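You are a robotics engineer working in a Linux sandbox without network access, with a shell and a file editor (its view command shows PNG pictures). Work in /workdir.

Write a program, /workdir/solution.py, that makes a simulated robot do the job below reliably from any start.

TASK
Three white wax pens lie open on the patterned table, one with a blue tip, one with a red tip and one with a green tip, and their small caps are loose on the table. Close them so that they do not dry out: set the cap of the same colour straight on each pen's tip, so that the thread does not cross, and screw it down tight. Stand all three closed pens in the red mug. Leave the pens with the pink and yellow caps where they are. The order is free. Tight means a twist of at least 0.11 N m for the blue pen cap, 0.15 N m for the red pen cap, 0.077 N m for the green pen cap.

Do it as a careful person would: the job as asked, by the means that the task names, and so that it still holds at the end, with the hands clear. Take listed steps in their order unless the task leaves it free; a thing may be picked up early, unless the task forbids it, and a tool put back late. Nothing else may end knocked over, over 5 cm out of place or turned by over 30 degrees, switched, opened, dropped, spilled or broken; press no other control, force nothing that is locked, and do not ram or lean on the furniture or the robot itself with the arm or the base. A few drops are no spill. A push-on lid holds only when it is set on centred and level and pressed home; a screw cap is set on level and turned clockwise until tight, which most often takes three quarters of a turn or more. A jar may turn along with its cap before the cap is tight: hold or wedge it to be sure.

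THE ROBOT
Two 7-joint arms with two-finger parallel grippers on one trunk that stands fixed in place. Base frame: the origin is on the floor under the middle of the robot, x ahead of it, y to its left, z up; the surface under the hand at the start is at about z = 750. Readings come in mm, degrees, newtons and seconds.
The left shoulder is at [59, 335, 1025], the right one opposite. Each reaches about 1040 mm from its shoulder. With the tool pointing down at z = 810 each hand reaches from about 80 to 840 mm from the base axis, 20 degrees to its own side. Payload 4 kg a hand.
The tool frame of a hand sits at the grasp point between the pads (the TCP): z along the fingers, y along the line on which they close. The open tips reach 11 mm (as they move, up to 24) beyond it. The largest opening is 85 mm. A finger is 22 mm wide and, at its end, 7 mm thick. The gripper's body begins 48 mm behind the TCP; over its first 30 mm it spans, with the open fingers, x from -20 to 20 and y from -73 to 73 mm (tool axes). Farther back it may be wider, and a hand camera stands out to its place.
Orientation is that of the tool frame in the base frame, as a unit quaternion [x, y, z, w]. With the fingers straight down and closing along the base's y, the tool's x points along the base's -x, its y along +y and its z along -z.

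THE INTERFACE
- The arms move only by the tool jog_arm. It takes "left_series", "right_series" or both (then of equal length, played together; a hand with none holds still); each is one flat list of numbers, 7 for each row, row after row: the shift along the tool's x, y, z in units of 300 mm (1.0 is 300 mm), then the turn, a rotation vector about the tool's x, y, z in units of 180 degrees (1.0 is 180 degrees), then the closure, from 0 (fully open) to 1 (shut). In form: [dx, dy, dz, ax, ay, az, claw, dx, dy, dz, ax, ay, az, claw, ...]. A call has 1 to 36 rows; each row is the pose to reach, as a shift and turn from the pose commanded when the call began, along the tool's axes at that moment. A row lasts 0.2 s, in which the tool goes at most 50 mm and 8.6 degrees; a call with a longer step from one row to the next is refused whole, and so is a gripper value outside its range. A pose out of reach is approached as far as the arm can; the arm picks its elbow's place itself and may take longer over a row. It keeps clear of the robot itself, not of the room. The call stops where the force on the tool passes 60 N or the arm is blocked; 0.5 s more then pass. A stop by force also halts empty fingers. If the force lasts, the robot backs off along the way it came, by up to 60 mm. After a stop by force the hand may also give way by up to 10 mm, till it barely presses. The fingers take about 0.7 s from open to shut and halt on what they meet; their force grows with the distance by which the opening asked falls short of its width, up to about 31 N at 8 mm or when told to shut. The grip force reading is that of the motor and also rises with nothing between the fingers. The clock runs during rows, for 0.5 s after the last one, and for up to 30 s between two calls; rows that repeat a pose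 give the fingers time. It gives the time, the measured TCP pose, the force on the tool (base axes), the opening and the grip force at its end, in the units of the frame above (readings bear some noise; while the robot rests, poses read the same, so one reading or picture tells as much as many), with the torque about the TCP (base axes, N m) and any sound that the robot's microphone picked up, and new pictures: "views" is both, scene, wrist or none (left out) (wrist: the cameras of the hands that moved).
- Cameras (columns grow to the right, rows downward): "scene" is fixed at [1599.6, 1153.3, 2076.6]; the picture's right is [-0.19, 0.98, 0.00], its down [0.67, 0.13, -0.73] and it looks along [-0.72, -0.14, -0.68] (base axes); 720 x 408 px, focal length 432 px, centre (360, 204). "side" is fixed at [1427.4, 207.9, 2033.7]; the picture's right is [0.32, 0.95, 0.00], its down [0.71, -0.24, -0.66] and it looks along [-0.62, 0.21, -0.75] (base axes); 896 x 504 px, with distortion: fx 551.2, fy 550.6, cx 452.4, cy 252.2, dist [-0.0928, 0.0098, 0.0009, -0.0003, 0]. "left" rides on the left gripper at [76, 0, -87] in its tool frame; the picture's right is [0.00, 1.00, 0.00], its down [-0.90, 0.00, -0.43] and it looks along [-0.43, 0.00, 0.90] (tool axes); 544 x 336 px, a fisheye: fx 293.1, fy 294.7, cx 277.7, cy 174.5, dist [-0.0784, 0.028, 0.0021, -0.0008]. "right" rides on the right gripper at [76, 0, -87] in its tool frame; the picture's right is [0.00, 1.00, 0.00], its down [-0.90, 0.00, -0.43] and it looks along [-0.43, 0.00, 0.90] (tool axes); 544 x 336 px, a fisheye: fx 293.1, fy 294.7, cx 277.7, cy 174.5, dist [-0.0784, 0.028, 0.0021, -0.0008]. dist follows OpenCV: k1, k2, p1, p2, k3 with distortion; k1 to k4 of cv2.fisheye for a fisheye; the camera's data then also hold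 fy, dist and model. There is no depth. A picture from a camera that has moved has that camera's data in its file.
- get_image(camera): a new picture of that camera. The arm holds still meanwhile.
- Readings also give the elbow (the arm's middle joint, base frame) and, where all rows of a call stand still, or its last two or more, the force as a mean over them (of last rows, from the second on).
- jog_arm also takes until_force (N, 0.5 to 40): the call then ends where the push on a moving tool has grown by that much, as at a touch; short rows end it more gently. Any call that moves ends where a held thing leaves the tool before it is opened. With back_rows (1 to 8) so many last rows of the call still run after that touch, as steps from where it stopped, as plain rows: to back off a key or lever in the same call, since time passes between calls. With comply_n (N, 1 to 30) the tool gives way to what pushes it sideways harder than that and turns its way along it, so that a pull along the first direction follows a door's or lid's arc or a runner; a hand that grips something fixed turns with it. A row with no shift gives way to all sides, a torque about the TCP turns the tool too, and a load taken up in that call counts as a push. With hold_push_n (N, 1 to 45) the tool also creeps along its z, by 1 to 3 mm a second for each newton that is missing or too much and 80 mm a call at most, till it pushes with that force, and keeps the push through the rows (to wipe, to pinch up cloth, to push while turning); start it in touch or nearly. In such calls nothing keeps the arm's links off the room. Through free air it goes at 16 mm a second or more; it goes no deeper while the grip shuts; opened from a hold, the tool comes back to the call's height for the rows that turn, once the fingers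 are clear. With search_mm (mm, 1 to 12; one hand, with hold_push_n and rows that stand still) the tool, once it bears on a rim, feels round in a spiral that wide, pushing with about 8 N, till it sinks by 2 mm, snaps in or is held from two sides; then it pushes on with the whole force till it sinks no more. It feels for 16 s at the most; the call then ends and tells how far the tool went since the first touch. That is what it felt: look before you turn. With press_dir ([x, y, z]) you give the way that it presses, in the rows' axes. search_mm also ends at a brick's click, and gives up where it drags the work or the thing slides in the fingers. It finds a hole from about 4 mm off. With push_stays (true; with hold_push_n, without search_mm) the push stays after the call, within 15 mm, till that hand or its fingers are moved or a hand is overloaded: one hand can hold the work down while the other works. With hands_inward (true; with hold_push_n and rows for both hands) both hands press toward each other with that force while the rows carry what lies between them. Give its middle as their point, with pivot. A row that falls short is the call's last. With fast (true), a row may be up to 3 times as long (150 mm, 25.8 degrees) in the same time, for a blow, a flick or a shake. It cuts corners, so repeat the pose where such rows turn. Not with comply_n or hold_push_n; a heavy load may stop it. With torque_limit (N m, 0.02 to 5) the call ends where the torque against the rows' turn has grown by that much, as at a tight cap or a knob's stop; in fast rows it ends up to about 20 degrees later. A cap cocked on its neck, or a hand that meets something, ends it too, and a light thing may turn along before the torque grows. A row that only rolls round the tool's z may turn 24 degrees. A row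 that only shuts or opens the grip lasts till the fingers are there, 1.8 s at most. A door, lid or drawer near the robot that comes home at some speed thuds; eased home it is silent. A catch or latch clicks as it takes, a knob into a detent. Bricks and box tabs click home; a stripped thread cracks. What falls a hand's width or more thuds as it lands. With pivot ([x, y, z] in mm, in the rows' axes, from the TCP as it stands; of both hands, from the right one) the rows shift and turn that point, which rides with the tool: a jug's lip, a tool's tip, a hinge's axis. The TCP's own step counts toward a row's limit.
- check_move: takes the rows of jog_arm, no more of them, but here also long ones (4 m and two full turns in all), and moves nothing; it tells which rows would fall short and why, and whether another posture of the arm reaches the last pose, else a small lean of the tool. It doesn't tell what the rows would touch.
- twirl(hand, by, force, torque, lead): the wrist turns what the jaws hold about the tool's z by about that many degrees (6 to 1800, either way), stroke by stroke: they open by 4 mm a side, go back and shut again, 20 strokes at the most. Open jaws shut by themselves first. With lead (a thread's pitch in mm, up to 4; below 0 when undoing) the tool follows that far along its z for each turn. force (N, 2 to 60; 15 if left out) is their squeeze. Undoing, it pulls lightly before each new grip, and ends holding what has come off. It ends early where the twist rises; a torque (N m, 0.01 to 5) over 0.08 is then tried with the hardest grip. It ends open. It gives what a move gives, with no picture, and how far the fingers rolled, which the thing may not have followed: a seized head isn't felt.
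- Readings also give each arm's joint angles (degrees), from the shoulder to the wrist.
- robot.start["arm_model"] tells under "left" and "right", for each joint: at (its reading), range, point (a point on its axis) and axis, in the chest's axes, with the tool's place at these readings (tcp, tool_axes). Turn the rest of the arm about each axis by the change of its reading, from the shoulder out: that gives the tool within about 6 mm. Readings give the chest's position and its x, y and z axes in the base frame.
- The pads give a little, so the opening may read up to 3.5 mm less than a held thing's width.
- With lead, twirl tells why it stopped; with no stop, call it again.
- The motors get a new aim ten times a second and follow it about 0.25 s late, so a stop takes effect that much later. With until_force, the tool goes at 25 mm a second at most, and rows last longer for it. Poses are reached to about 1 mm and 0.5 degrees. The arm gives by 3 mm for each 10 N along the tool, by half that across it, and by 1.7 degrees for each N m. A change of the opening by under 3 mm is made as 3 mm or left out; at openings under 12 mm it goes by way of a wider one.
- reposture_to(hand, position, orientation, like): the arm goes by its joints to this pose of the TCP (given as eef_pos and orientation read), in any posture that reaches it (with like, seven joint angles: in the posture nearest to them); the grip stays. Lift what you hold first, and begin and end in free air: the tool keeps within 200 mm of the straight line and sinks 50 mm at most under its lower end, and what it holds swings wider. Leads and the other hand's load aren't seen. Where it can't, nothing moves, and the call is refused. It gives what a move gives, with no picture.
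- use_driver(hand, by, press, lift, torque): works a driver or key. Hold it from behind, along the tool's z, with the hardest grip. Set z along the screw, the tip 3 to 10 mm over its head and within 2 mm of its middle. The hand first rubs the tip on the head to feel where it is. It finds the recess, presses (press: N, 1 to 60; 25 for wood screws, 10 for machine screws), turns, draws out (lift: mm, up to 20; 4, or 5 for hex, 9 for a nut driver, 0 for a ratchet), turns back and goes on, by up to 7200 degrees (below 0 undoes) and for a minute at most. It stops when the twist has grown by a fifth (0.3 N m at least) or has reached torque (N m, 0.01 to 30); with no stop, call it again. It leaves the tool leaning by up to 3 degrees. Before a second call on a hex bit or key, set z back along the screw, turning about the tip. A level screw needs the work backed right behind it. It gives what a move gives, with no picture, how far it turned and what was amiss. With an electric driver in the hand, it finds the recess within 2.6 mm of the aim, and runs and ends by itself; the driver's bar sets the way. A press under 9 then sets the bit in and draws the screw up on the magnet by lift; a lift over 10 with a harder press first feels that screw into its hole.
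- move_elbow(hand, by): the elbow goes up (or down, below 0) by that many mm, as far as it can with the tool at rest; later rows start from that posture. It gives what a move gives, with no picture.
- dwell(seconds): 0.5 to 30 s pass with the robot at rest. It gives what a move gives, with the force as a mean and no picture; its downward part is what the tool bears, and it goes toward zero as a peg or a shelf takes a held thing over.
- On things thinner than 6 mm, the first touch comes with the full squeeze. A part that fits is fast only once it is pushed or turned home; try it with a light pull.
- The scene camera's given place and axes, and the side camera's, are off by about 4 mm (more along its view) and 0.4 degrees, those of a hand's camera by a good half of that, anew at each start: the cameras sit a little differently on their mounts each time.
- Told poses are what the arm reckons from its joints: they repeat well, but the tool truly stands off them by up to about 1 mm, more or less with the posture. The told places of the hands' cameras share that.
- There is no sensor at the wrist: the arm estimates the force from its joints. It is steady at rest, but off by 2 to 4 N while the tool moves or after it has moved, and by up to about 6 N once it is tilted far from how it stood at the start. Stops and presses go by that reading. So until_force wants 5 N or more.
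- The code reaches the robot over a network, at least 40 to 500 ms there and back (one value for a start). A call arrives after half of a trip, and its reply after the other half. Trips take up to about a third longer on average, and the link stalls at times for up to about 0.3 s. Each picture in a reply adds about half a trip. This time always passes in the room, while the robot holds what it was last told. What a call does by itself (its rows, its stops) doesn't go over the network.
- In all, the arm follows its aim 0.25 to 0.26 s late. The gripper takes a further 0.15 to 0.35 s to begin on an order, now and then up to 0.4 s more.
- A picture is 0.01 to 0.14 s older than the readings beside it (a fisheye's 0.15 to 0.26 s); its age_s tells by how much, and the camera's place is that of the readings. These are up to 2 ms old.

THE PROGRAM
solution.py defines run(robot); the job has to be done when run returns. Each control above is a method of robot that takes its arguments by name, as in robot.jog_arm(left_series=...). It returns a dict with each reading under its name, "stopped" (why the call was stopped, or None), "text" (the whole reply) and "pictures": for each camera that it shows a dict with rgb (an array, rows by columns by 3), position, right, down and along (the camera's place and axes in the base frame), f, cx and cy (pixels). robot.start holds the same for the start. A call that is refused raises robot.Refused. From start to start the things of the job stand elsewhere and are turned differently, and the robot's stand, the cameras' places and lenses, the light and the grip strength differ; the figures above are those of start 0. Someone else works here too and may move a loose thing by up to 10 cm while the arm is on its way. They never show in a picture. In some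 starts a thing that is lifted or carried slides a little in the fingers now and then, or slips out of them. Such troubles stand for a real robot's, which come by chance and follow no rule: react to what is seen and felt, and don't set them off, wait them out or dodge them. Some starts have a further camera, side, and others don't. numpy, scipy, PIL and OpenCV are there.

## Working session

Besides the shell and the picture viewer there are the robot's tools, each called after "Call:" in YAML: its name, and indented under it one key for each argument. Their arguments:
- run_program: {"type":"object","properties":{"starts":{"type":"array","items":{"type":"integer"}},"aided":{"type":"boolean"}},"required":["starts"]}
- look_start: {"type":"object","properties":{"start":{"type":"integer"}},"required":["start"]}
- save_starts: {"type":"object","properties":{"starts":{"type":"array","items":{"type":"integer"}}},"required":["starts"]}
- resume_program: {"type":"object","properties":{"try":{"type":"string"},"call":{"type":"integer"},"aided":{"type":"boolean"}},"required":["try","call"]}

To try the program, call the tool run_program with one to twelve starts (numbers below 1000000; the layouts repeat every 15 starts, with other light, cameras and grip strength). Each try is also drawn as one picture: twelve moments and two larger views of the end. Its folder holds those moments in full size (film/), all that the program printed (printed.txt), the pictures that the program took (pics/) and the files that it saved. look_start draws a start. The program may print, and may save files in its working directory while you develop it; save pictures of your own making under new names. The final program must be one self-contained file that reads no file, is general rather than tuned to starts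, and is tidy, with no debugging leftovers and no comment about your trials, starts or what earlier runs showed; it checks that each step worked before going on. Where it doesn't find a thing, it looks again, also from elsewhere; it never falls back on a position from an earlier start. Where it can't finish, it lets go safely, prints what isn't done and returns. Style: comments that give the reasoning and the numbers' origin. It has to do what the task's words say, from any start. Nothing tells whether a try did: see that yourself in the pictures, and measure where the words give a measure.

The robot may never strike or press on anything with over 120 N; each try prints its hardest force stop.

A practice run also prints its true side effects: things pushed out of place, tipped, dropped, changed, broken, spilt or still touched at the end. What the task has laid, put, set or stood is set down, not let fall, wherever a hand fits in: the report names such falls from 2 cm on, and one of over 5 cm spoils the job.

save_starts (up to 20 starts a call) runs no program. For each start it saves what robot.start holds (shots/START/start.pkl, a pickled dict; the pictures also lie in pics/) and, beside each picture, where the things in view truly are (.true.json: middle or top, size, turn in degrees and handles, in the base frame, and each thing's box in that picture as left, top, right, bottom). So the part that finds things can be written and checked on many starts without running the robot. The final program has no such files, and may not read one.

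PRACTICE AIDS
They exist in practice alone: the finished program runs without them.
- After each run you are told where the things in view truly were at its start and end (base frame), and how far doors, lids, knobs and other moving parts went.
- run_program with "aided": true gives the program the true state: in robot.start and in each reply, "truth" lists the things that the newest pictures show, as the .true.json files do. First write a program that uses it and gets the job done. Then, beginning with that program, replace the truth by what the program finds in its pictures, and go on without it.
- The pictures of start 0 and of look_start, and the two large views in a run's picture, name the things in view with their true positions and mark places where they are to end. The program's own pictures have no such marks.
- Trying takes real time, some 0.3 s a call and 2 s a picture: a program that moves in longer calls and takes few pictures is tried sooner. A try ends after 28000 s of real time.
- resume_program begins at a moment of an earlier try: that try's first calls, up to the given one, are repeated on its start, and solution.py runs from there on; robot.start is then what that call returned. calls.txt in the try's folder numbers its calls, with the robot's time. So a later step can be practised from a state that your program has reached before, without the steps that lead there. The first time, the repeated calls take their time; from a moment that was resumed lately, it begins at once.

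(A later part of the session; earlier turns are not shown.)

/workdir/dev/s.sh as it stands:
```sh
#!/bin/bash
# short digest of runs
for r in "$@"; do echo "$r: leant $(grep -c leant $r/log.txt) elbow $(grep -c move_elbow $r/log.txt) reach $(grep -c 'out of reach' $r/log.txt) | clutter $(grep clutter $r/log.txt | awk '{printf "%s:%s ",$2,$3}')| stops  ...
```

Call:
run_program:
  starts: [118,201,202,203,204,205,206,207,208,209,210,211]
  aided: true

```text
start 118: the program ran to its end; ended at 449 s after 224 calls; force stops 0; side effects: none; picture: runs/024_start118/film.png
truly, at the start (base frame, mm): blue wax pen middle [799.0, 13.0, 761.0], turned 110.0 degrees; mug top [468.0, -259.0, 757.0], turned 139.0 degrees; drying block middle [-86.0, 2006.0, 823.0], turned 6.0 degrees; red wax pen middle [485.0, 180.0, 761.0], turned -90.0 degrees; green wax pen middle [485.0, -20.0, 761.0], turned -90.0 degrees; mug middle [454.0, -247.0, 797.0], turned 139.0 degrees; red pen cap middle [460.0, 80.0, 764.0], turned -90.0 degrees; sponge middle [670.0, -370.0, 766.0]; dial middle [670.0, -500.0, 798.0], turned to 0.0 degrees (shut 0.0, open 355.0); green pen cap middle [460.0, -120.0, 764.0], turned -90.0 degrees; blue pen cap middle [665.0, -140.0, 764.0], turned -90.0 degrees; kitchen timer middle [670.0, -500.0, 767.0], turned -90.0 degrees; plain candle middle [779.0, 108.0, 761.0], turned 101.0 degrees; stained paper towel middle [778.0, 37.0, 750.0], its own corners [[896.0, 25.0, 750.0], [738.0, 148.0, 750.0], [661.0, 49.0, 750.0], [819.0, -74.0, 750.0]], 100% lying open; pink wax pen middle [710.0, 450.0, 761.0], turned 84.0 degrees; pink pen cap middle [755.0, 446.0, 761.0], turned 84.0 degrees
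truly, at the end (base frame, mm): blue wax pen middle [448.0, -264.0, 812.0], turned 4.0 degrees; drying block middle [-86.0, 2006.0, 823.0], turned 6.0 degrees; red wax pen middle [473.0, -239.0, 812.0], turned -80.0 degrees; green wax pen middle [485.0, -272.0, 812.0], turned -10.0 degrees; blue pen cap middle [448.0, -264.0, 858.0], turned 67.0 degrees; green pen cap middle [485.0, -272.0, 858.0], turned 97.0 degrees; red pen cap middle [473.0, -239.0, 858.0], turned -3.0 degrees; mug middle [454.0, -247.0, 797.0], turned 139.0 degrees; sponge middle [670.0, -370.0, 766.0]; dial middle [670.0, -500.0, 798.0], turned to 0.0 degrees (shut 0.0, open 355.0); kitchen timer middle [670.0, -500.0, 767.0], turned -90.0 degrees; pink wax pen middle [710.0, 450.0, 761.0], turned 84.0 degrees
truly, parts that move: dial turns from 0 (shut) to 355 (open) degrees: 0 at the start, 0 to 0 on the way, 0 at the end

start 201: the program ran to its end; ended at 450 s after 225 calls; force stops 0; side effects: none; picture: runs/024_start201/film.png
truly, at the start (base frame, mm): blue wax pen middle [799.0, 63.0, 761.0], turned 110.0 degrees; mug top [594.0, -183.0, 757.0], turned -162.0 degrees; drying block middle [-58.0, 2046.0, 823.0], turned -36.0 degrees; red wax pen middle [485.0, 230.0, 761.0], turned -90.0 degrees; green wax pen middle [485.0, 30.0, 761.0], turned -90.0 degrees; mug middle [577.0, -189.0, 797.0], turned -162.0 degrees; red pen cap middle [460.0, 130.0, 764.0], turned -90.0 degrees; green pen cap middle [460.0, -70.0, 764.0], turned -90.0 degrees; blue pen cap middle [665.0, -90.0, 764.0], turned -90.0 degrees; sponge middle [670.0, -320.0, 766.0]; plain candle middle [779.0, 158.0, 761.0], turned 101.0 degrees; dial middle [670.0, -450.0, 798.0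], turned to 0.0 degrees (shut 0.0, open 355.0); kitchen timer middle [670.0, -450.0, 767.0], turned -90.0 degrees; stained paper towel middle [778.0, 87.0, 750.0], its own corners [[896.0, 75.0, 750.0], [738.0, 198.0, 750.0], [661.0, 99.0, 750.0], [819.0, -24.0, 750.0]], 100% lying open; pink wax pen middle [710.0, 500.0, 761.0], turned 84.0 degrees
truly, at the end (base frame, mm): blue wax pen middle [575.0, -189.0, 812.0], turned 14.0 degrees; mug top [594.0, -183.0, 757.0], turned -162.0 degrees; drying block middle [-58.0, 2046.0, 823.0], turned -36.0 degrees; red wax pen middle [595.0, -162.0, 812.0], turned -80.0 degrees; green wax pen middle [613.0, -193.0, 812.0], turned 0.0 degrees; blue pen cap middle [575.0, -189.0, 858.0], turned -177.0 degrees; green pen cap middle [613.0, -193.0, 858.0], turned 77.0 degrees; red pen cap middle [595.0, -162.0, 858.0], turned -3.0 degrees; mug middle [577.0, -189.0, 797.0], turned -162.0 degrees; dial middle [670.0, -450.0, 798.0], turned to 0.0 degrees (shut 0.0, open 355.0); sponge middle [670.0, -320.0, 766.0]; kitchen timer middle [670.0, -450.0, 767.0], turned -90.0 degrees; pink wax pen middle [710.0, 500.0, 761.0], turned 84.0 degrees
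truly, parts that move: dial turns from 0 (shut) to 355 (open) degrees: 0 at the start, 0 to 0 on the way, 0 at the end

start 202: the program ran to its end; ended at 453 s after 224 calls; force stops 0; side effects: none; picture: runs/024_start202/film.png
truly, at the start (base frame, mm): blue wax pen middle [799.0, 13.0, 761.0], turned 110.0 degrees; mug top [476.0, -366.0, 757.0], turned -65.0 degrees; drying block middle [102.0, 1991.0, 823.0], turned -77.0 degrees; red wax pen middle [485.0, 180.0, 761.0], turned -90.0 degrees; green wax pen middle [485.0, -20.0, 761.0], turned -90.0 degrees; red pen cap middle [460.0, 80.0, 764.0], turned -90.0 degrees; mug middle [484.0, -382.0, 797.0], turned -65.0 degrees; plain candle middle [779.0, 108.0, 761.0], turned 101.0 degrees; green pen cap middle [460.0, -120.0, 764.0], turned -90.0 degrees; stained paper towel middle [778.0, 37.0, 750.0], its own corners [[896.0, 25.0, 750.0], [738.0, 148.0, 750.0], [661.0, 49.0, 750.0], [819.0, -74.0, 750.0]], 100% lying open; blue pen cap middle [665.0, -140.0, 764.0], turned -90.0 degrees; sponge middle [670.0, -370.0, 766.0]; dial middle [670.0, -500.0, 798.0], turned to 0.0 degrees (shut 0.0, open 355.0); pink wax pen middle [710.0, 450.0, 761.0], turned 84.0 degrees; kitchen timer middle [670.0, -500.0, 767.0], turned -90.0 degrees; gold palette middle [881.0, 195.0, 756.0], turned -90.0 degrees
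truly, at the end (base frame, mm): blue wax pen middle [493.0, -378.0, 812.0], turned 14.0 degrees; mug top [476.0, -366.0, 757.0], turned -65.0 degrees; drying block middle [102.0, 1991.0, 823.0], turned -77.0 degrees; red wax pen middle [476.0, -345.0, 812.0], turned -80.0 degrees; green wax pen middle [457.0, -372.0, 812.0], turned 0.0 degrees; green pen cap middle [457.0, -372.0, 858.0], turned 76.0 degrees; red pen cap middle [476.0, -345.0, 858.0], turned 2.0 degrees; blue pen cap middle [493.0, -378.0, 857.0], turned 76.0 degrees; mug middle [484.0, -382.0, 797.0], turned -65.0 degrees; sponge middle [670.0, -370.0, 766.0]; dial middle [670.0, -500.0, 798.0], turned to 0.0 degrees (shut 0.0, open 355.0); kitchen timer middle [670.0, -500.0, 767.0], turned -90.0 degrees; pink wax pen middle [710.0, 450.0, 761.0], turned 84.0 degrees
truly, parts that move: dial turns from 0 (shut) to 355 (open) degrees: 0 at the start, 0 to 0 on the way, 0 at the end

start 203: the program ran to its end; ended at 443 s after 222 calls; force stops 0; side effects: none; picture: runs/024_start203/film.png
truly, at the start (base frame, mm): blue wax pen middle [799.0, 13.0, 761.0], turned 110.0 degrees; mug top [533.0, -347.0, 757.0], turned 71.0 degrees; drying block middle [12.0, 2020.0, 823.0], turned -110.0 degrees; red wax pen middle [485.0, 180.0, 761.0], turned -90.0 degrees; green wax pen middle [485.0, -20.0, 761.0], turned -90.0 degrees; red pen cap middle [460.0, 80.0, 764.0], turned -90.0 degrees; green pen cap middle [460.0, -120.0, 764.0], turned -90.0 degrees; plain candle middle [779.0, 108.0, 761.0], turned 101.0 degrees; mug middle [539.0, -330.0, 797.0], turned 71.0 degrees; stained paper towel middle [778.0, 37.0, 750.0], its own corners [[896.0, 25.0, 750.0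], [738.0, 148.0, 750.0], [661.0, 49.0, 750.0], [819.0, -74.0, 750.0]], 100% lying open; blue pen cap middle [665.0, -140.0, 764.0], turned -90.0 degrees; gold palette middle [881.0, 195.0, 756.0], turned -90.0 degrees; pink wax pen middle [710.0, 450.0, 761.0], turned 84.0 degrees; paper tissue middle [852.0, 306.0, 750.0], its own corners [[909.0, 352.0, 750.0], [789.0, 345.0, 750.0], [795.0, 260.0, 750.0], [914.0, 267.0, 750.0]], 100% lying open; crumpled tissue middle [873.0, -40.0, 757.0]; sponge middle [670.0, -370.0, 766.0]
truly, at the end (base frame, mm): blue wax pen middle [513.0, -352.0, 812.0], turned 20.0 degrees; mug top [533.0, -347.0, 757.0], turned 71.0 degrees; drying block middle [12.0, 2020.0, 823.0], turned -110.0 degrees; red wax pen middle [534.0, -327.0, 812.0], turned -85.0 degrees; green wax pen middle [549.0, -358.0, 812.0], turned 5.0 degrees; blue pen cap middle [513.0, -352.0, 858.0], turned 82.0 degrees; red pen cap middle [534.0, -327.0, 858.0], turned -6.0 degrees; green pen cap middle [549.0, -358.0, 858.0], turned 81.0 degrees; mug middle [539.0, -330.0, 797.0], turned 71.0 degrees; sponge middle [670.0, -370.0, 766.0]; dial middle [670.0, -500.0, 798.0], turned to 0.0 degrees (shut 0.0, open 355.0); kitchen timer middle [670.0, -500.0, 767.0], turned -90.0 degrees; pink wax pen middle [710.0, 450.0, 761.0], turned 84.0 degrees
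truly, parts that move: dial turns from 0 (shut) to 355 (open) degrees: 0 at the start, 0 to 0 on the way, 0 at the end

start 204: the program ran to its end; ended at 526 s after 270 calls; force stops 0; side effects: none; picture: runs/024_start204/film.png
truly, at the start (base frame, mm): blue wax pen middle [749.0, 63.0, 761.0], turned 110.0 degrees; mug top [396.0, -346.0, 757.0], turned 72.0 degrees; drying block middle [-63.0, 2047.0, 823.0], turned 38.0 degrees; red wax pen middle [435.0, 230.0, 761.0], turned -90.0 degrees; green wax pen middle [435.0, 30.0, 761.0], turned -90.0 degrees; mug middle [401.0, -329.0, 797.0], turned 72.0 degrees; blue pen cap middle [615.0, -90.0, 764.0], turned -90.0 degrees; sponge middle [620.0, -320.0, 766.0]; green pen cap middle [410.0, -70.0, 764.0], turned -90.0 degrees; red pen cap middle [410.0, 130.0, 764.0], turned -90.0 degrees; dial middle [620.0, -450.0, 798.0], turned to 0.0 degrees (shut 0.0, open 355.0); kitchen timer middle [620.0, -450.0, 767.0], turned -90.0 degrees; plain candle middle [729.0, 158.0, 761.0], turned 101.0 degrees; pink wax pen middle [660.0, 500.0, 761.0], turned 84.0 degrees; stained paper towel middle [728.0, 87.0, 750.0], its own corners [[846.0, 75.0, 750.0], [688.0, 198.0, 750.0], [611.0, 99.0, 750.0], [769.0, -24.0, 750.0]], 100% lying open; pink pen cap middle [705.0, 496.0, 761.0], turned 84.0 degrees
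truly, at the end (base frame, mm): blue wax pen middle [377.0, -350.0, 812.0], turned -9.0 degrees; mug top [396.0, -346.0, 757.0], turned 72.0 degrees; drying block middle [-63.0, 2047.0, 823.0], turned 38.0 degrees; red wax pen middle [403.0, -324.0, 812.0], turned -89.0 degrees; green wax pen middle [414.0, -359.0, 812.0], turned -10.0 degrees; red pen cap middle [403.0, -324.0, 857.0], turned -14.0 degrees; blue pen cap middle [377.0, -350.0, 857.0], turned 61.0 degrees; green pen cap middle [414.0, -359.0, 858.0], turned 20.0 degrees; mug middle [401.0, -329.0, 797.0], turned 72.0 degrees; dial middle [620.0, -450.0, 798.0], turned to 0.0 degrees (shut 0.0, open 355.0); sponge middle [620.0, -320.0, 766.0]; kitchen timer middle [620.0, -450.0, 767.0], turned -90.0 degrees; pink wax pen middle [660.0, 500.0, 761.0], turned 84.0 degrees; pink pen cap middle [705.0, 496.0, 761.0], turned 84.0 degrees; plain candle middle [729.0, 158.0, 761.0], turned 101.0 degrees; yellow wax pen middle [695.0, 558.0, 761.0], turned 97.0 degrees
truly, parts that move: dial turns from 0 (shut) to 355 (open) degrees: 0 at the start, 0 to 0 on the way, 0 at the end
[97] Trouble: the green cap slipped out of the right hand

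start 205: the program ran to its end; ended at 484 s after 228 calls; force stops 0; side effects: none; picture: runs/024_start205/film.png
truly, at the start (base frame, mm): blue wax pen middle [749.0, 63.0, 761.0], turned 110.0 degrees; mug top [377.0, -163.0, 757.0], turned -96.0 degrees; drying block middle [-9.0, 2060.0, 823.0], turned -49.0 degrees; red wax pen middle [435.0, 230.0, 761.0], turned -90.0 degrees; green wax pen middle [435.0, 30.0, 761.0], turned -90.0 degrees; mug middle [375.0, -181.0, 797.0], turned -96.0 degrees; red pen cap middle [410.0, 130.0, 764.0], turned -90.0 degrees; blue pen cap middle [615.0, -90.0, 764.0], turned -90.0 degrees; sponge middle [620.0, -320.0, 766.0]; green pen cap middle [410.0, -70.0, 764.0], turned -90.0 degrees; dial middle [620.0, -450.0, 798.0], turned to 0.0 degrees (shut 0.0, open 355.0); plain candle middle [729.0, 158.0, 761.0], turned 101.0 degrees; kitchen timer middle [620.0, -450.0, 767.0], turned -90.0 degrees; stained paper towel middle [728.0, 87.0, 750.0], its own corners [[846.0, 75.0, 750.0], [688.0, 198.0, 750.0], [611.0, 99.0, 750.0], [769.0, -24.0, 750.0]], 100% lying open; pink wax pen middle [660.0, 500.0, 761.0], turned 84.0 degrees
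truly, at the end (base frame, mm): blue wax pen middle [392.0, -177.0, 812.0], turned -3.0 degrees; mug top [377.0, -163.0, 757.0], turned -96.0 degrees; drying block middle [-9.0, 2060.0, 823.0], turned -49.0 degrees; red wax pen middle [382.0, -144.0, 812.0], turned -90.0 degrees; green wax pen middle [356.0, -163.0, 812.0], turned -10.0 degrees; blue pen cap middle [392.0, -177.0, 857.0], turned 65.0 degrees; green pen cap middle [356.0, -163.0, 858.0], turned 141.0 degrees; red pen cap middle [382.0, -144.0, 858.0], turned -8.0 degrees; mug middle [375.0, -181.0, 797.0], turned -96.0 degrees; dial middle [620.0, -450.0, 798.0], turned to 0.0 degrees (shut 0.0, open 355.0); sponge middle [620.0, -320.0, 766.0]; kitchen timer middle [620.0, -450.0, 767.0], turned -90.0 degrees; pink wax pen middle [660.0, 500.0, 761.0], turned 84.0 degrees; pink pen cap middle [705.0, 496.0, 761.0], turned 84.0 degrees; yellow wax pen middle [695.0, 558.0, 761.0], turned 97.0 degrees; plain candle middle [729.0, 158.0, 761.0], turned 101.0 degrees
truly, parts that move: dial turns from 0 (shut) to 355 (open) degrees: 0 at the start, 0 to 0 on the way, 0 at the end

start 206: the program ran to its end; ended at 487 s after 238 calls; force stops 0; side effects: none; picture: runs/024_start206/film.png
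truly, at the start (base frame, mm): blue wax pen middle [699.0, 64.0, 761.0], turned 110.0 degrees; mug top [336.0, -289.0, 757.0], turned -35.0 degrees; drying block middle [-141.0, 2073.0, 823.0], turned -87.0 degrees; red wax pen middle [385.0, 230.0, 761.0], turned -90.0 degrees; green wax pen middle [385.0, 30.0, 761.0], turned -90.0 degrees; blue pen cap middle [565.0, -90.0, 764.0], turned -90.0 degrees; sponge middle [570.0, -320.0, 766.0]; mug middle [351.0, -299.0, 797.0], turned -35.0 degrees; green pen cap middle [360.0, -70.0, 764.0], turned -90.0 degrees; red pen cap middle [360.0, 130.0, 764.0], turned -90.0 degrees; dial middle [570.0, -450.0, 798.0], turned to 0.0 degrees (shut 0.0, open 355.0); plain candle middle [679.0, 159.0, 761.0], turned 101.0 degrees; kitchen timer middle [570.0, -450.0, 767.0], turned -90.0 degrees; pink wax pen middle [610.0, 501.0, 761.0], turned 84.0 degrees; stained paper towel middle [678.0, 87.0, 750.0], its own corners [[795.0, 75.0, 750.0], [638.0, 198.0, 750.0], [561.0, 99.0, 750.0], [719.0, -24.0, 750.0]], 100% lying open; pink pen cap middle [654.0, 496.0, 761.0], turned 84.0 degrees
truly, at the end (base frame, mm): blue wax pen middle [317.0, -293.0, 812.0], turned -10.0 degrees; mug top [336.0, -289.0, 757.0], turned -35.0 degrees; drying block middle [-141.0, 2073.0, 823.0], turned -87.0 degrees; red wax pen middle [341.0, -268.0, 812.0], turned -91.0 degrees; green wax pen middle [354.0, -303.0, 812.0], turned -9.0 degrees; green pen cap middle [354.0, -303.0, 858.0], turned 69.0 degrees; red pen cap middle [341.0, -268.0, 858.0], turned -12.0 degrees; blue pen cap middle [317.0, -293.0, 858.0], turned 70.0 degrees; mug middle [351.0, -299.0, 797.0], turned -35.0 degrees; dial middle [570.0, -450.0, 798.0], turned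 to 0.0 degrees (shut 0.0, open 355.0); sponge middle [570.0, -320.0, 766.0]; kitchen timer middle [570.0, -450.0, 767.0], turned -90.0 degrees; pink wax pen middle [610.0, 501.0, 761.0], turned 84.0 degrees; pink pen cap middle [654.0, 496.0, 761.0], turned 84.0 degrees; plain candle middle [679.0, 159.0, 761.0], turned 101.0 degrees; yellow wax pen middle [645.0, 558.0, 761.0], turned 97.0 degrees
truly, parts that move: dial turns from 0 (shut) to 355 (open) degrees: 0 at the start, 0 to 0 on the way, 0 at the end

start 207: the program ran to its end; ended at 443 s after 220 calls; force stops 0; side effects: none; picture: runs/024_start207/film.png
truly, at the start (base frame, mm): blue wax pen middle [699.0, 63.0, 761.0], turned 110.0 degrees; mug top [385.0, -218.0, 757.0], turned -125.0 degrees; drying block middle [-87.0, 2068.0, 823.0], turned -104.0 degrees; red wax pen middle [385.0, 230.0, 761.0], turned -90.0 degrees; green wax pen middle [385.0, 30.0, 761.0], turned -90.0 degrees; blue pen cap middle [565.0, -90.0, 764.0], turned -90.0 degrees; mug middle [375.0, -233.0, 797.0], turned -125.0 degrees; red pen cap middle [360.0, 130.0, 764.0], turned -90.0 degrees; plain candle middle [679.0, 158.0, 761.0], turned 101.0 degrees; sponge middle [570.0, -320.0, 766.0]; green pen cap middle [360.0, -70.0, 764.0], turned -90.0 degrees; stained paper towel middle [678.0, 87.0, 750.0], its own corners [[796.0, 75.0, 750.0], [638.0, 198.0, 750.0], [561.0, 99.0, 750.0], [719.0, -24.0, 750.0]], 100% lying open; dial middle [570.0, -450.0, 798.0], turned to 0.0 degrees (shut 0.0, open 355.0); gold palette middle [781.0, 245.0, 756.0], turned -90.0 degrees; paper tissue middle [752.0, 356.0, 750.0], its own corners [[809.0, 402.0, 750.0], [689.0, 395.0, 750.0],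 [695.0, 310.0, 750.0], [814.0, 317.0, 750.0]], 100% lying open; kitchen timer middle [570.0, -450.0, 767.0], turned -90.0 degrees
truly, at the end (base frame, mm): blue wax pen middle [398.0, -233.0, 812.0], turned -10.0 degrees; mug top [385.0, -218.0, 757.0], turned -125.0 degrees; drying block middle [-87.0, 2068.0, 823.0], turned -104.0 degrees; red wax pen middle [391.0, -198.0, 812.0], turned -100.0 degrees; green wax pen middle [364.0, -216.0, 812.0], turned -10.0 degrees; blue pen cap middle [398.0, -233.0, 858.0], turned 68.0 degrees; green pen cap middle [364.0, -216.0, 858.0], turned 67.0 degrees; red pen cap middle [391.0, -198.0, 858.0], turned -22.0 degrees; mug middle [375.0, -233.0, 797.0], turned -125.0 degrees; dial middle [570.0, -450.0, 798.0], turned to 0.0 degrees (shut 0.0, open 355.0); sponge middle [570.0, -320.0, 766.0]; kitchen timer middle [570.0, -450.0, 767.0], turned -90.0 degrees; pink wax pen middle [610.0, 500.0, 761.0], turned 84.0 degrees; pink pen cap middle [655.0, 496.0, 761.0], turned 84.0 degrees; plain candle middle [679.0, 158.0, 761.0], turned 101.0 degrees; yellow wax pen middle [645.0, 558.0, 761.0], turned 97.0 degrees
truly, parts that move: dial turns from 0 (shut) to 355 (open) degrees: 0 at the start, 0 to 0 on the way, 0 at the end

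start 208: the program ran to its end; ended at 593 s after 248 calls; force stops 0; side effects: none; picture: runs/024_start208/film.png
truly, at the start (base frame, mm): blue wax pen middle [799.0, 14.0, 761.0], turned 110.0 degrees; mug top [468.0, -259.0, 757.0], turned 139.0 degrees; drying block middle [-86.0, 2006.0, 823.0], turned 6.0 degrees; red wax pen middle [485.0, 180.0, 761.0], turned -90.0 degrees; green wax pen middle [485.0, -20.0, 761.0], turned -90.0 degrees; mug middle [454.0, -247.0, 797.0], turned 139.0 degrees; green pen cap middle [460.0, -120.0, 764.0], turned -90.0 degrees; red pen cap middle [460.0, 80.0, 764.0], turned -90.0 degrees; blue pen cap middle [665.0, -140.0, 764.0], turned -90.0 degrees; sponge middle [670.0, -370.0, 766.0]; dial middle [670.0, -500.0, 798.0], turned to 0.0 degrees (shut 0.0, open 355.0); kitchen timer middle [670.0, -500.0, 767.0], turned -90.0 degrees; plain candle middle [779.0, 109.0, 761.0], turned 101.0 degrees
truly, at the end (base frame, mm): blue wax pen middle [448.0, -261.0, 812.0], turned -10.0 degrees; mug top [468.0, -259.0, 757.0], turned 139.0 degrees; drying block middle [-86.0, 2006.0, 823.0], turned 6.0 degrees; red wax pen middle [475.0, -239.0, 812.0], turned -90.0 degrees; green wax pen middle [482.0, -275.0, 812.0], turned -10.0 degrees; blue pen cap middle [448.0, -261.0, 858.0], turned 68.0 degrees; green pen cap middle [482.0, -275.0, 858.0], turned 99.0 degrees; red pen cap middle [475.0, -239.0, 858.0], turned -11.0 degrees; mug middle [454.0, -247.0, 797.0], turned 139.0 degrees; sponge middle [670.0, -370.0, 766.0]; dial middle [670.0, -500.0, 798.0], turned to 0.0 degrees (shut 0.0, open 355.0); kitchen timer middle [670.0, -500.0, 767.0], turned -90.0 degrees; pink wax pen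 middle [710.0, 451.0, 761.0], turned 84.0 degrees
truly, parts that move: dial turns from 0 (shut) to 355 (open) degrees: 0 at the start, 0 to 0 on the way, 0 at the end

start 209: the program ran to its end; ended at 509 s after 225 calls; force stops 0; side effects: none; picture: runs/024_start209/film.png
truly, at the start (base frame, mm): blue wax pen middle [699.0, 63.0, 761.0], turned 110.0 degrees; mug top [670.0, -169.0, 757.0], turned -25.0 degrees; drying block middle [-191.0, 2048.0, 823.0], turned 33.0 degrees; red wax pen middle [385.0, 230.0, 761.0], turned -90.0 degrees; green wax pen middle [385.0, 30.0, 761.0], turned -90.0 degrees; sponge middle [570.0, -320.0, 766.0]; blue pen cap middle [565.0, -90.0, 764.0], turned -90.0 degrees; mug middle [686.0, -177.0, 797.0], turned -25.0 degrees; red pen cap middle [360.0, 130.0, 764.0], turned -90.0 degrees; green pen cap middle [360.0, -70.0, 764.0], turned -90.0 degrees; plain candle middle [679.0, 158.0, 761.0], turned 101.0 degrees; dial middle [570.0, -450.0, 798.0], turned to 0.0 degrees (shut 0.0, open 355.0); kitchen timer middle [570.0, -450.0, 767.0], turned -90.0 degrees; stained paper towel middle [678.0, 87.0, 750.0], its own corners [[796.0, 75.0, 750.0], [638.0, 198.0, 750.0], [561.0, 99.0, 750.0], [719.0, -24.0, 750.0]], 100% lying open; gold palette middle [781.0, 245.0, 756.0], turned -90.0 degrees; paper tissue middle [752.0, 356.0, 750.0], its own corners [[809.0, 402.0, 750.0], [689.0, 395.0, 750.0], [695.0, 310.0, 750.0], [814.0, 317.0, 750.0]], 100% lying open
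truly, at the end (base frame, mm): blue wax pen middle [651.0, -180.0, 812.0], turned 15.0 degrees; mug top [670.0, -169.0, 757.0], turned -25.0 degrees; drying block middle [-191.0, 2048.0, 823.0], turned 33.0 degrees; red wax pen middle [669.0, -148.0, 812.0], turned 104.0 degrees; green wax pen middle [689.0, -179.0, 812.0], turned 15.0 degrees; dial middle [570.0, -450.0, 798.0], turned to 0.0 degrees (shut 0.0, open 355.0); sponge middle [570.0, -320.0, 766.0]; kitchen timer middle [570.0, -450.0, 767.0], turned -90.0 degrees; blue pen cap middle [651.0, -180.0, 858.0], turned 106.0 degrees; red pen cap middle [669.0, -148.0, 858.0], turned 172.0 degrees; green pen cap middle [689.0, -179.0, 858.0], turned 79.0 degrees; pink wax pen middle [610.0, 500.0, 761.0], turned 84.0 degrees; mug middle [686.0, -177.0, 797.0], turned -25.0 degrees; pink pen cap middle [655.0, 496.0, 761.0], turned 84.0 degrees; plain candle middle [679.0, 158.0, 761.0], turned 101.0 degrees; yellow wax pen middle [645.0, 558.0, 761.0], turned 97.0 degrees
truly, parts that move: dial turns from 0 (shut) to 355 (open) degrees: 0 at the start, 0 to 0 on the way, 0 at the end

start 210: the program ran to its end; ended at 478 s after 227 calls; force stops 0; side effects: none; picture: runs/024_start210/film.png
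truly, at the start (base frame, mm): blue wax pen middle [749.0, 64.0, 761.0], turned 110.0 degrees; mug top [388.0, -206.0, 757.0], turned -106.0 degrees; drying block middle [31.0, 2060.0, 823.0], turned 151.0 degrees; red wax pen middle [435.0, 230.0, 761.0], turned -90.0 degrees; green wax pen middle [435.0, 30.0, 761.0], turned -90.0 degrees; mug middle [383.0, -223.0, 797.0], turned -106.0 degrees; red pen cap middle [410.0, 130.0, 764.0], turned -90.0 degrees; blue pen cap middle [615.0, -90.0, 764.0], turned -90.0 degrees; green pen cap middle [410.0, -70.0, 764.0], turned -90.0 degrees; sponge middle [620.0, -320.0, 766.0]; plain candle middle [729.0, 159.0, 761.0], turned 101.0 degrees; dial middle [620.0, -450.0, 798.0], turned to 0.0 degrees (shut 0.0, open 355.0); stained paper towel middle [728.0, 87.0, 750.0], its own corners [[845.0, 75.0, 750.0], [688.0, 198.0, 750.0], [611.0, 99.0, 750.0], [769.0, -24.0, 750.0]], 100% lying open; kitchen timer middle [620.0, -450.0, 767.0], turned -90.0 degrees; pink wax pen middle [660.0, 501.0, 761.0], turned 84.0 degrees; gold palette middle [831.0, 246.0, 756.0], turned -90.0 degrees
truly, at the end (base frame, mm): blue wax pen middle [403.0, -222.0, 812.0], turned -8.0 degrees; mug top [388.0, -206.0, 757.0], turned -106.0 degrees; drying block middle [31.0, 2060.0, 823.0], turned 151.0 degrees; red wax pen middle [393.0, -187.0, 812.0], turned -91.0 degrees; green wax pen middle [367.0, -207.0, 812.0], turned -11.0 degrees; blue pen cap middle [403.0, -222.0, 858.0], turned 70.0 degrees; green pen cap middle [367.0, -207.0, 858.0], turned 111.0 degrees; red pen cap middle [393.0, -187.0, 858.0], turned -34.0 degrees; mug middle [383.0, -223.0, 797.0], turned -106.0 degrees; dial middle [620.0, -450.0, 798.0],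 turned to 0.0 degrees (shut 0.0, open 355.0); sponge middle [620.0, -320.0, 766.0]; kitchen timer middle [620.0, -450.0, 767.0], turned -90.0 degrees; pink wax pen middle [660.0, 501.0, 761.0], turned 84.0 degrees; pink pen cap middle [704.0, 496.0, 761.0], turned 84.0 degrees; plain candle middle [729.0, 159.0, 761.0], turned 101.0 degrees; yellow wax pen middle [695.0, 558.0, 761.0], turned 97.0 degrees
truly, parts that move: dial turns from 0 (shut) to 355 (open) degrees: 0 at the start, 0 to 0 on the way, 0 at the end

start 211: the program ran to its end; ended at 437 s after 229 calls; force stops 0; side effects: none; picture: runs/024_start211/film.png
truly, at the start (base frame, mm): blue wax pen middle [749.0, 114.0, 761.0], turned 110.0 degrees; mug top [386.0, -154.0, 757.0], turned 125.0 degrees; drying block middle [-174.0, 2096.0, 823.0], turned -70.0 degrees; red wax pen middle [435.0, 280.0, 761.0], turned -90.0 degrees; green wax pen middle [435.0, 80.0, 761.0], turned -90.0 degrees; mug middle [376.0, -139.0, 797.0], turned 125.0 degrees; red pen cap middle [410.0, 180.0, 764.0], turned -90.0 degrees; plain candle middle [729.0, 209.0, 761.0], turned 101.0 degrees; green pen cap middle [410.0, -20.0, 764.0], turned -90.0 degrees; stained paper towel middle [728.0, 137.0, 750.0], its own corners [[845.0, 125.0, 750.0], [688.0, 248.0, 750.0], [611.0, 149.0, 750.0], [769.0, 26.0, 750.0]], 100% lying open; pink wax pen middle [660.0, 551.0, 761.0], turned 84.0 degrees; paper tissue middle [802.0, 406.0, 750.0], its own corners [[859.0, 452.0, 750.0], [739.0, 445.0, 750.0], [745.0, 360.0, 750.0], [864.0, 368.0, 750.0]], 100% lying open; gold palette middle [831.0, 296.0, 756.0], turned -90.0 degrees; cotton bud middle [771.0, 480.0, 752.0], turned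 82.0 degrees; pink pen cap middle [704.0, 546.0, 761.0], turned 84.0 degrees; blue pen cap middle [615.0, -40.0, 764.0], turned -90.0 degrees
truly, at the end (base frame, mm): blue wax pen middle [400.0, -168.0, 812.0], turned -10.0 degrees; mug top [386.0, -154.0, 757.0], turned 125.0 degrees; drying block middle [-174.0, 2096.0, 823.0], turned -70.0 degrees; red wax pen middle [393.0, -132.0, 812.0], turned 79.0 degrees; green wax pen middle [366.0, -153.0, 812.0], turned -10.0 degrees; blue pen cap middle [400.0, -168.0, 858.0], turned 68.0 degrees; green pen cap middle [366.0, -153.0, 857.0], turned 110.0 degrees; red pen cap middle [393.0, -132.0, 857.0], turned 154.0 degrees; mug middle [376.0, -139.0, 797.0], turned 125.0 degrees; dial middle [620.0, -400.0, 798.0], turned to 0.0 degrees (shut 0.0, open 355.0); sponge middle [620.0, -270.0, 766.0]; kitchen timer middle [620.0, -400.0, 767.0], turned -90.0 degrees; pink wax pen middle [660.0, 551.0, 761.0], turned 84.0 degrees; plain candle middle [729.0, 209.0, 761.0], turned 101.0 degrees
truly, parts that move: dial turns from 0 (shut) to 355 (open) degrees: 0 at the start, 0 to 0 on the way, 0 at the end
```

```bash
cd /workdir && cat src/build.sh && dev/s.sh runs/024_* 2>&1 | tail -60
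```

```text
#!/bin/bash
cd /workdir/src
if [ "$1" = final ]; then cat a_vision.py b_arms.py c_job.py | grep -v '#DBG' > ../solution.py
else cat a_vision.py b_arms.py c_job.py d_debug.py $2 | grep -v '^from [ab]_' > ../solution.py; fi
python3 -m py_compile ../solution.py && wc -l ../solution.py
runs/024_start118: leant 0 elbow 0 reach 0 | clutter 0:0 0:0 0:135 -13:287 -25:0 | stops 12 | closed 0.11/1.2 -0.19/1.8 0.05/1.2 
runs/024_start201: leant 0 elbow 0 reach 0 | clutter 0:0 0:0 0:0 | stops 12 | closed 0.11/1.0 -0.00/1.3 -0.14/0.8 
runs/024_start202: leant 0 elbow 0 reach 0 | clutter 0:0 0:0 0:340 -13:0 | stops 12 | closed -0.17/1.1 0.52/1.3 0.45/2.0 
runs/024_start203: leant 0 elbow 0 reach 0 | clutter 0:0 0:0 0:818 -13:0 | stops 12 | closed -0.10/0.7 0.21/2.0 0.49/0.6 
runs/024_start204: leant 0 elbow 0 reach 0 | clutter 0:0 0:0 0:759 -13:506 -25:0 | stops 12 | closed -0.07/1.8 0.61/1.3 0.34/0.6 
runs/024_start205: leant 0 elbow 0 reach 0 | clutter 0:0 0:0 0:106 -13:165 -25:159 13:130 | stops 12 | closed -0.36/1.3 -0.21/0.7 -0.51/1.2 
runs/024_start206: leant 0 elbow 0 reach 0 | clutter 0:0 0:0 0:197 -13:511 -25:621 13:0 | stops 12 | closed -0.34/2.7 -0.30/0.9 -0.56/0.9 
runs/024_start207: leant 0 elbow 0 reach 0 | clutter 0:0 0:0 0:446 -13:46 | stops 12 | closed -0.03/0.5 -0.88/1.3 -0.03/1.4 
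runs/024_start208: leant 0 elbow 0 reach 0 | clutter 0:0 0:0 0:243 -13:455 -25:0 | stops 13 | closed -0.43/1.4 -0.07/1.7 -0.31/0.5 
runs/024_start209: leant 0 elbow 0 reach 0 | clutter 0:0 0:0 0:0 | stops 14 | closed -0.03/1.5 -0.84/0.9 -0.88/1.4 
runs/024_start210: leant 0 elbow 0 reach 0 | clutter 0:0 0:0 0:280 -13:78 -25:271 13:127 | stops 12 | closed -0.37/2.3 0.28/1.1 0.41/0.6 
runs/024_start211: leant 0 elbow 0 reach 0 | clutter 0:0 0:0 0:110 -13:111 -25:117 13:168 | stops 12 | closed -0.24/1.4 -0.01/1.8 -0.62/1.1 
```

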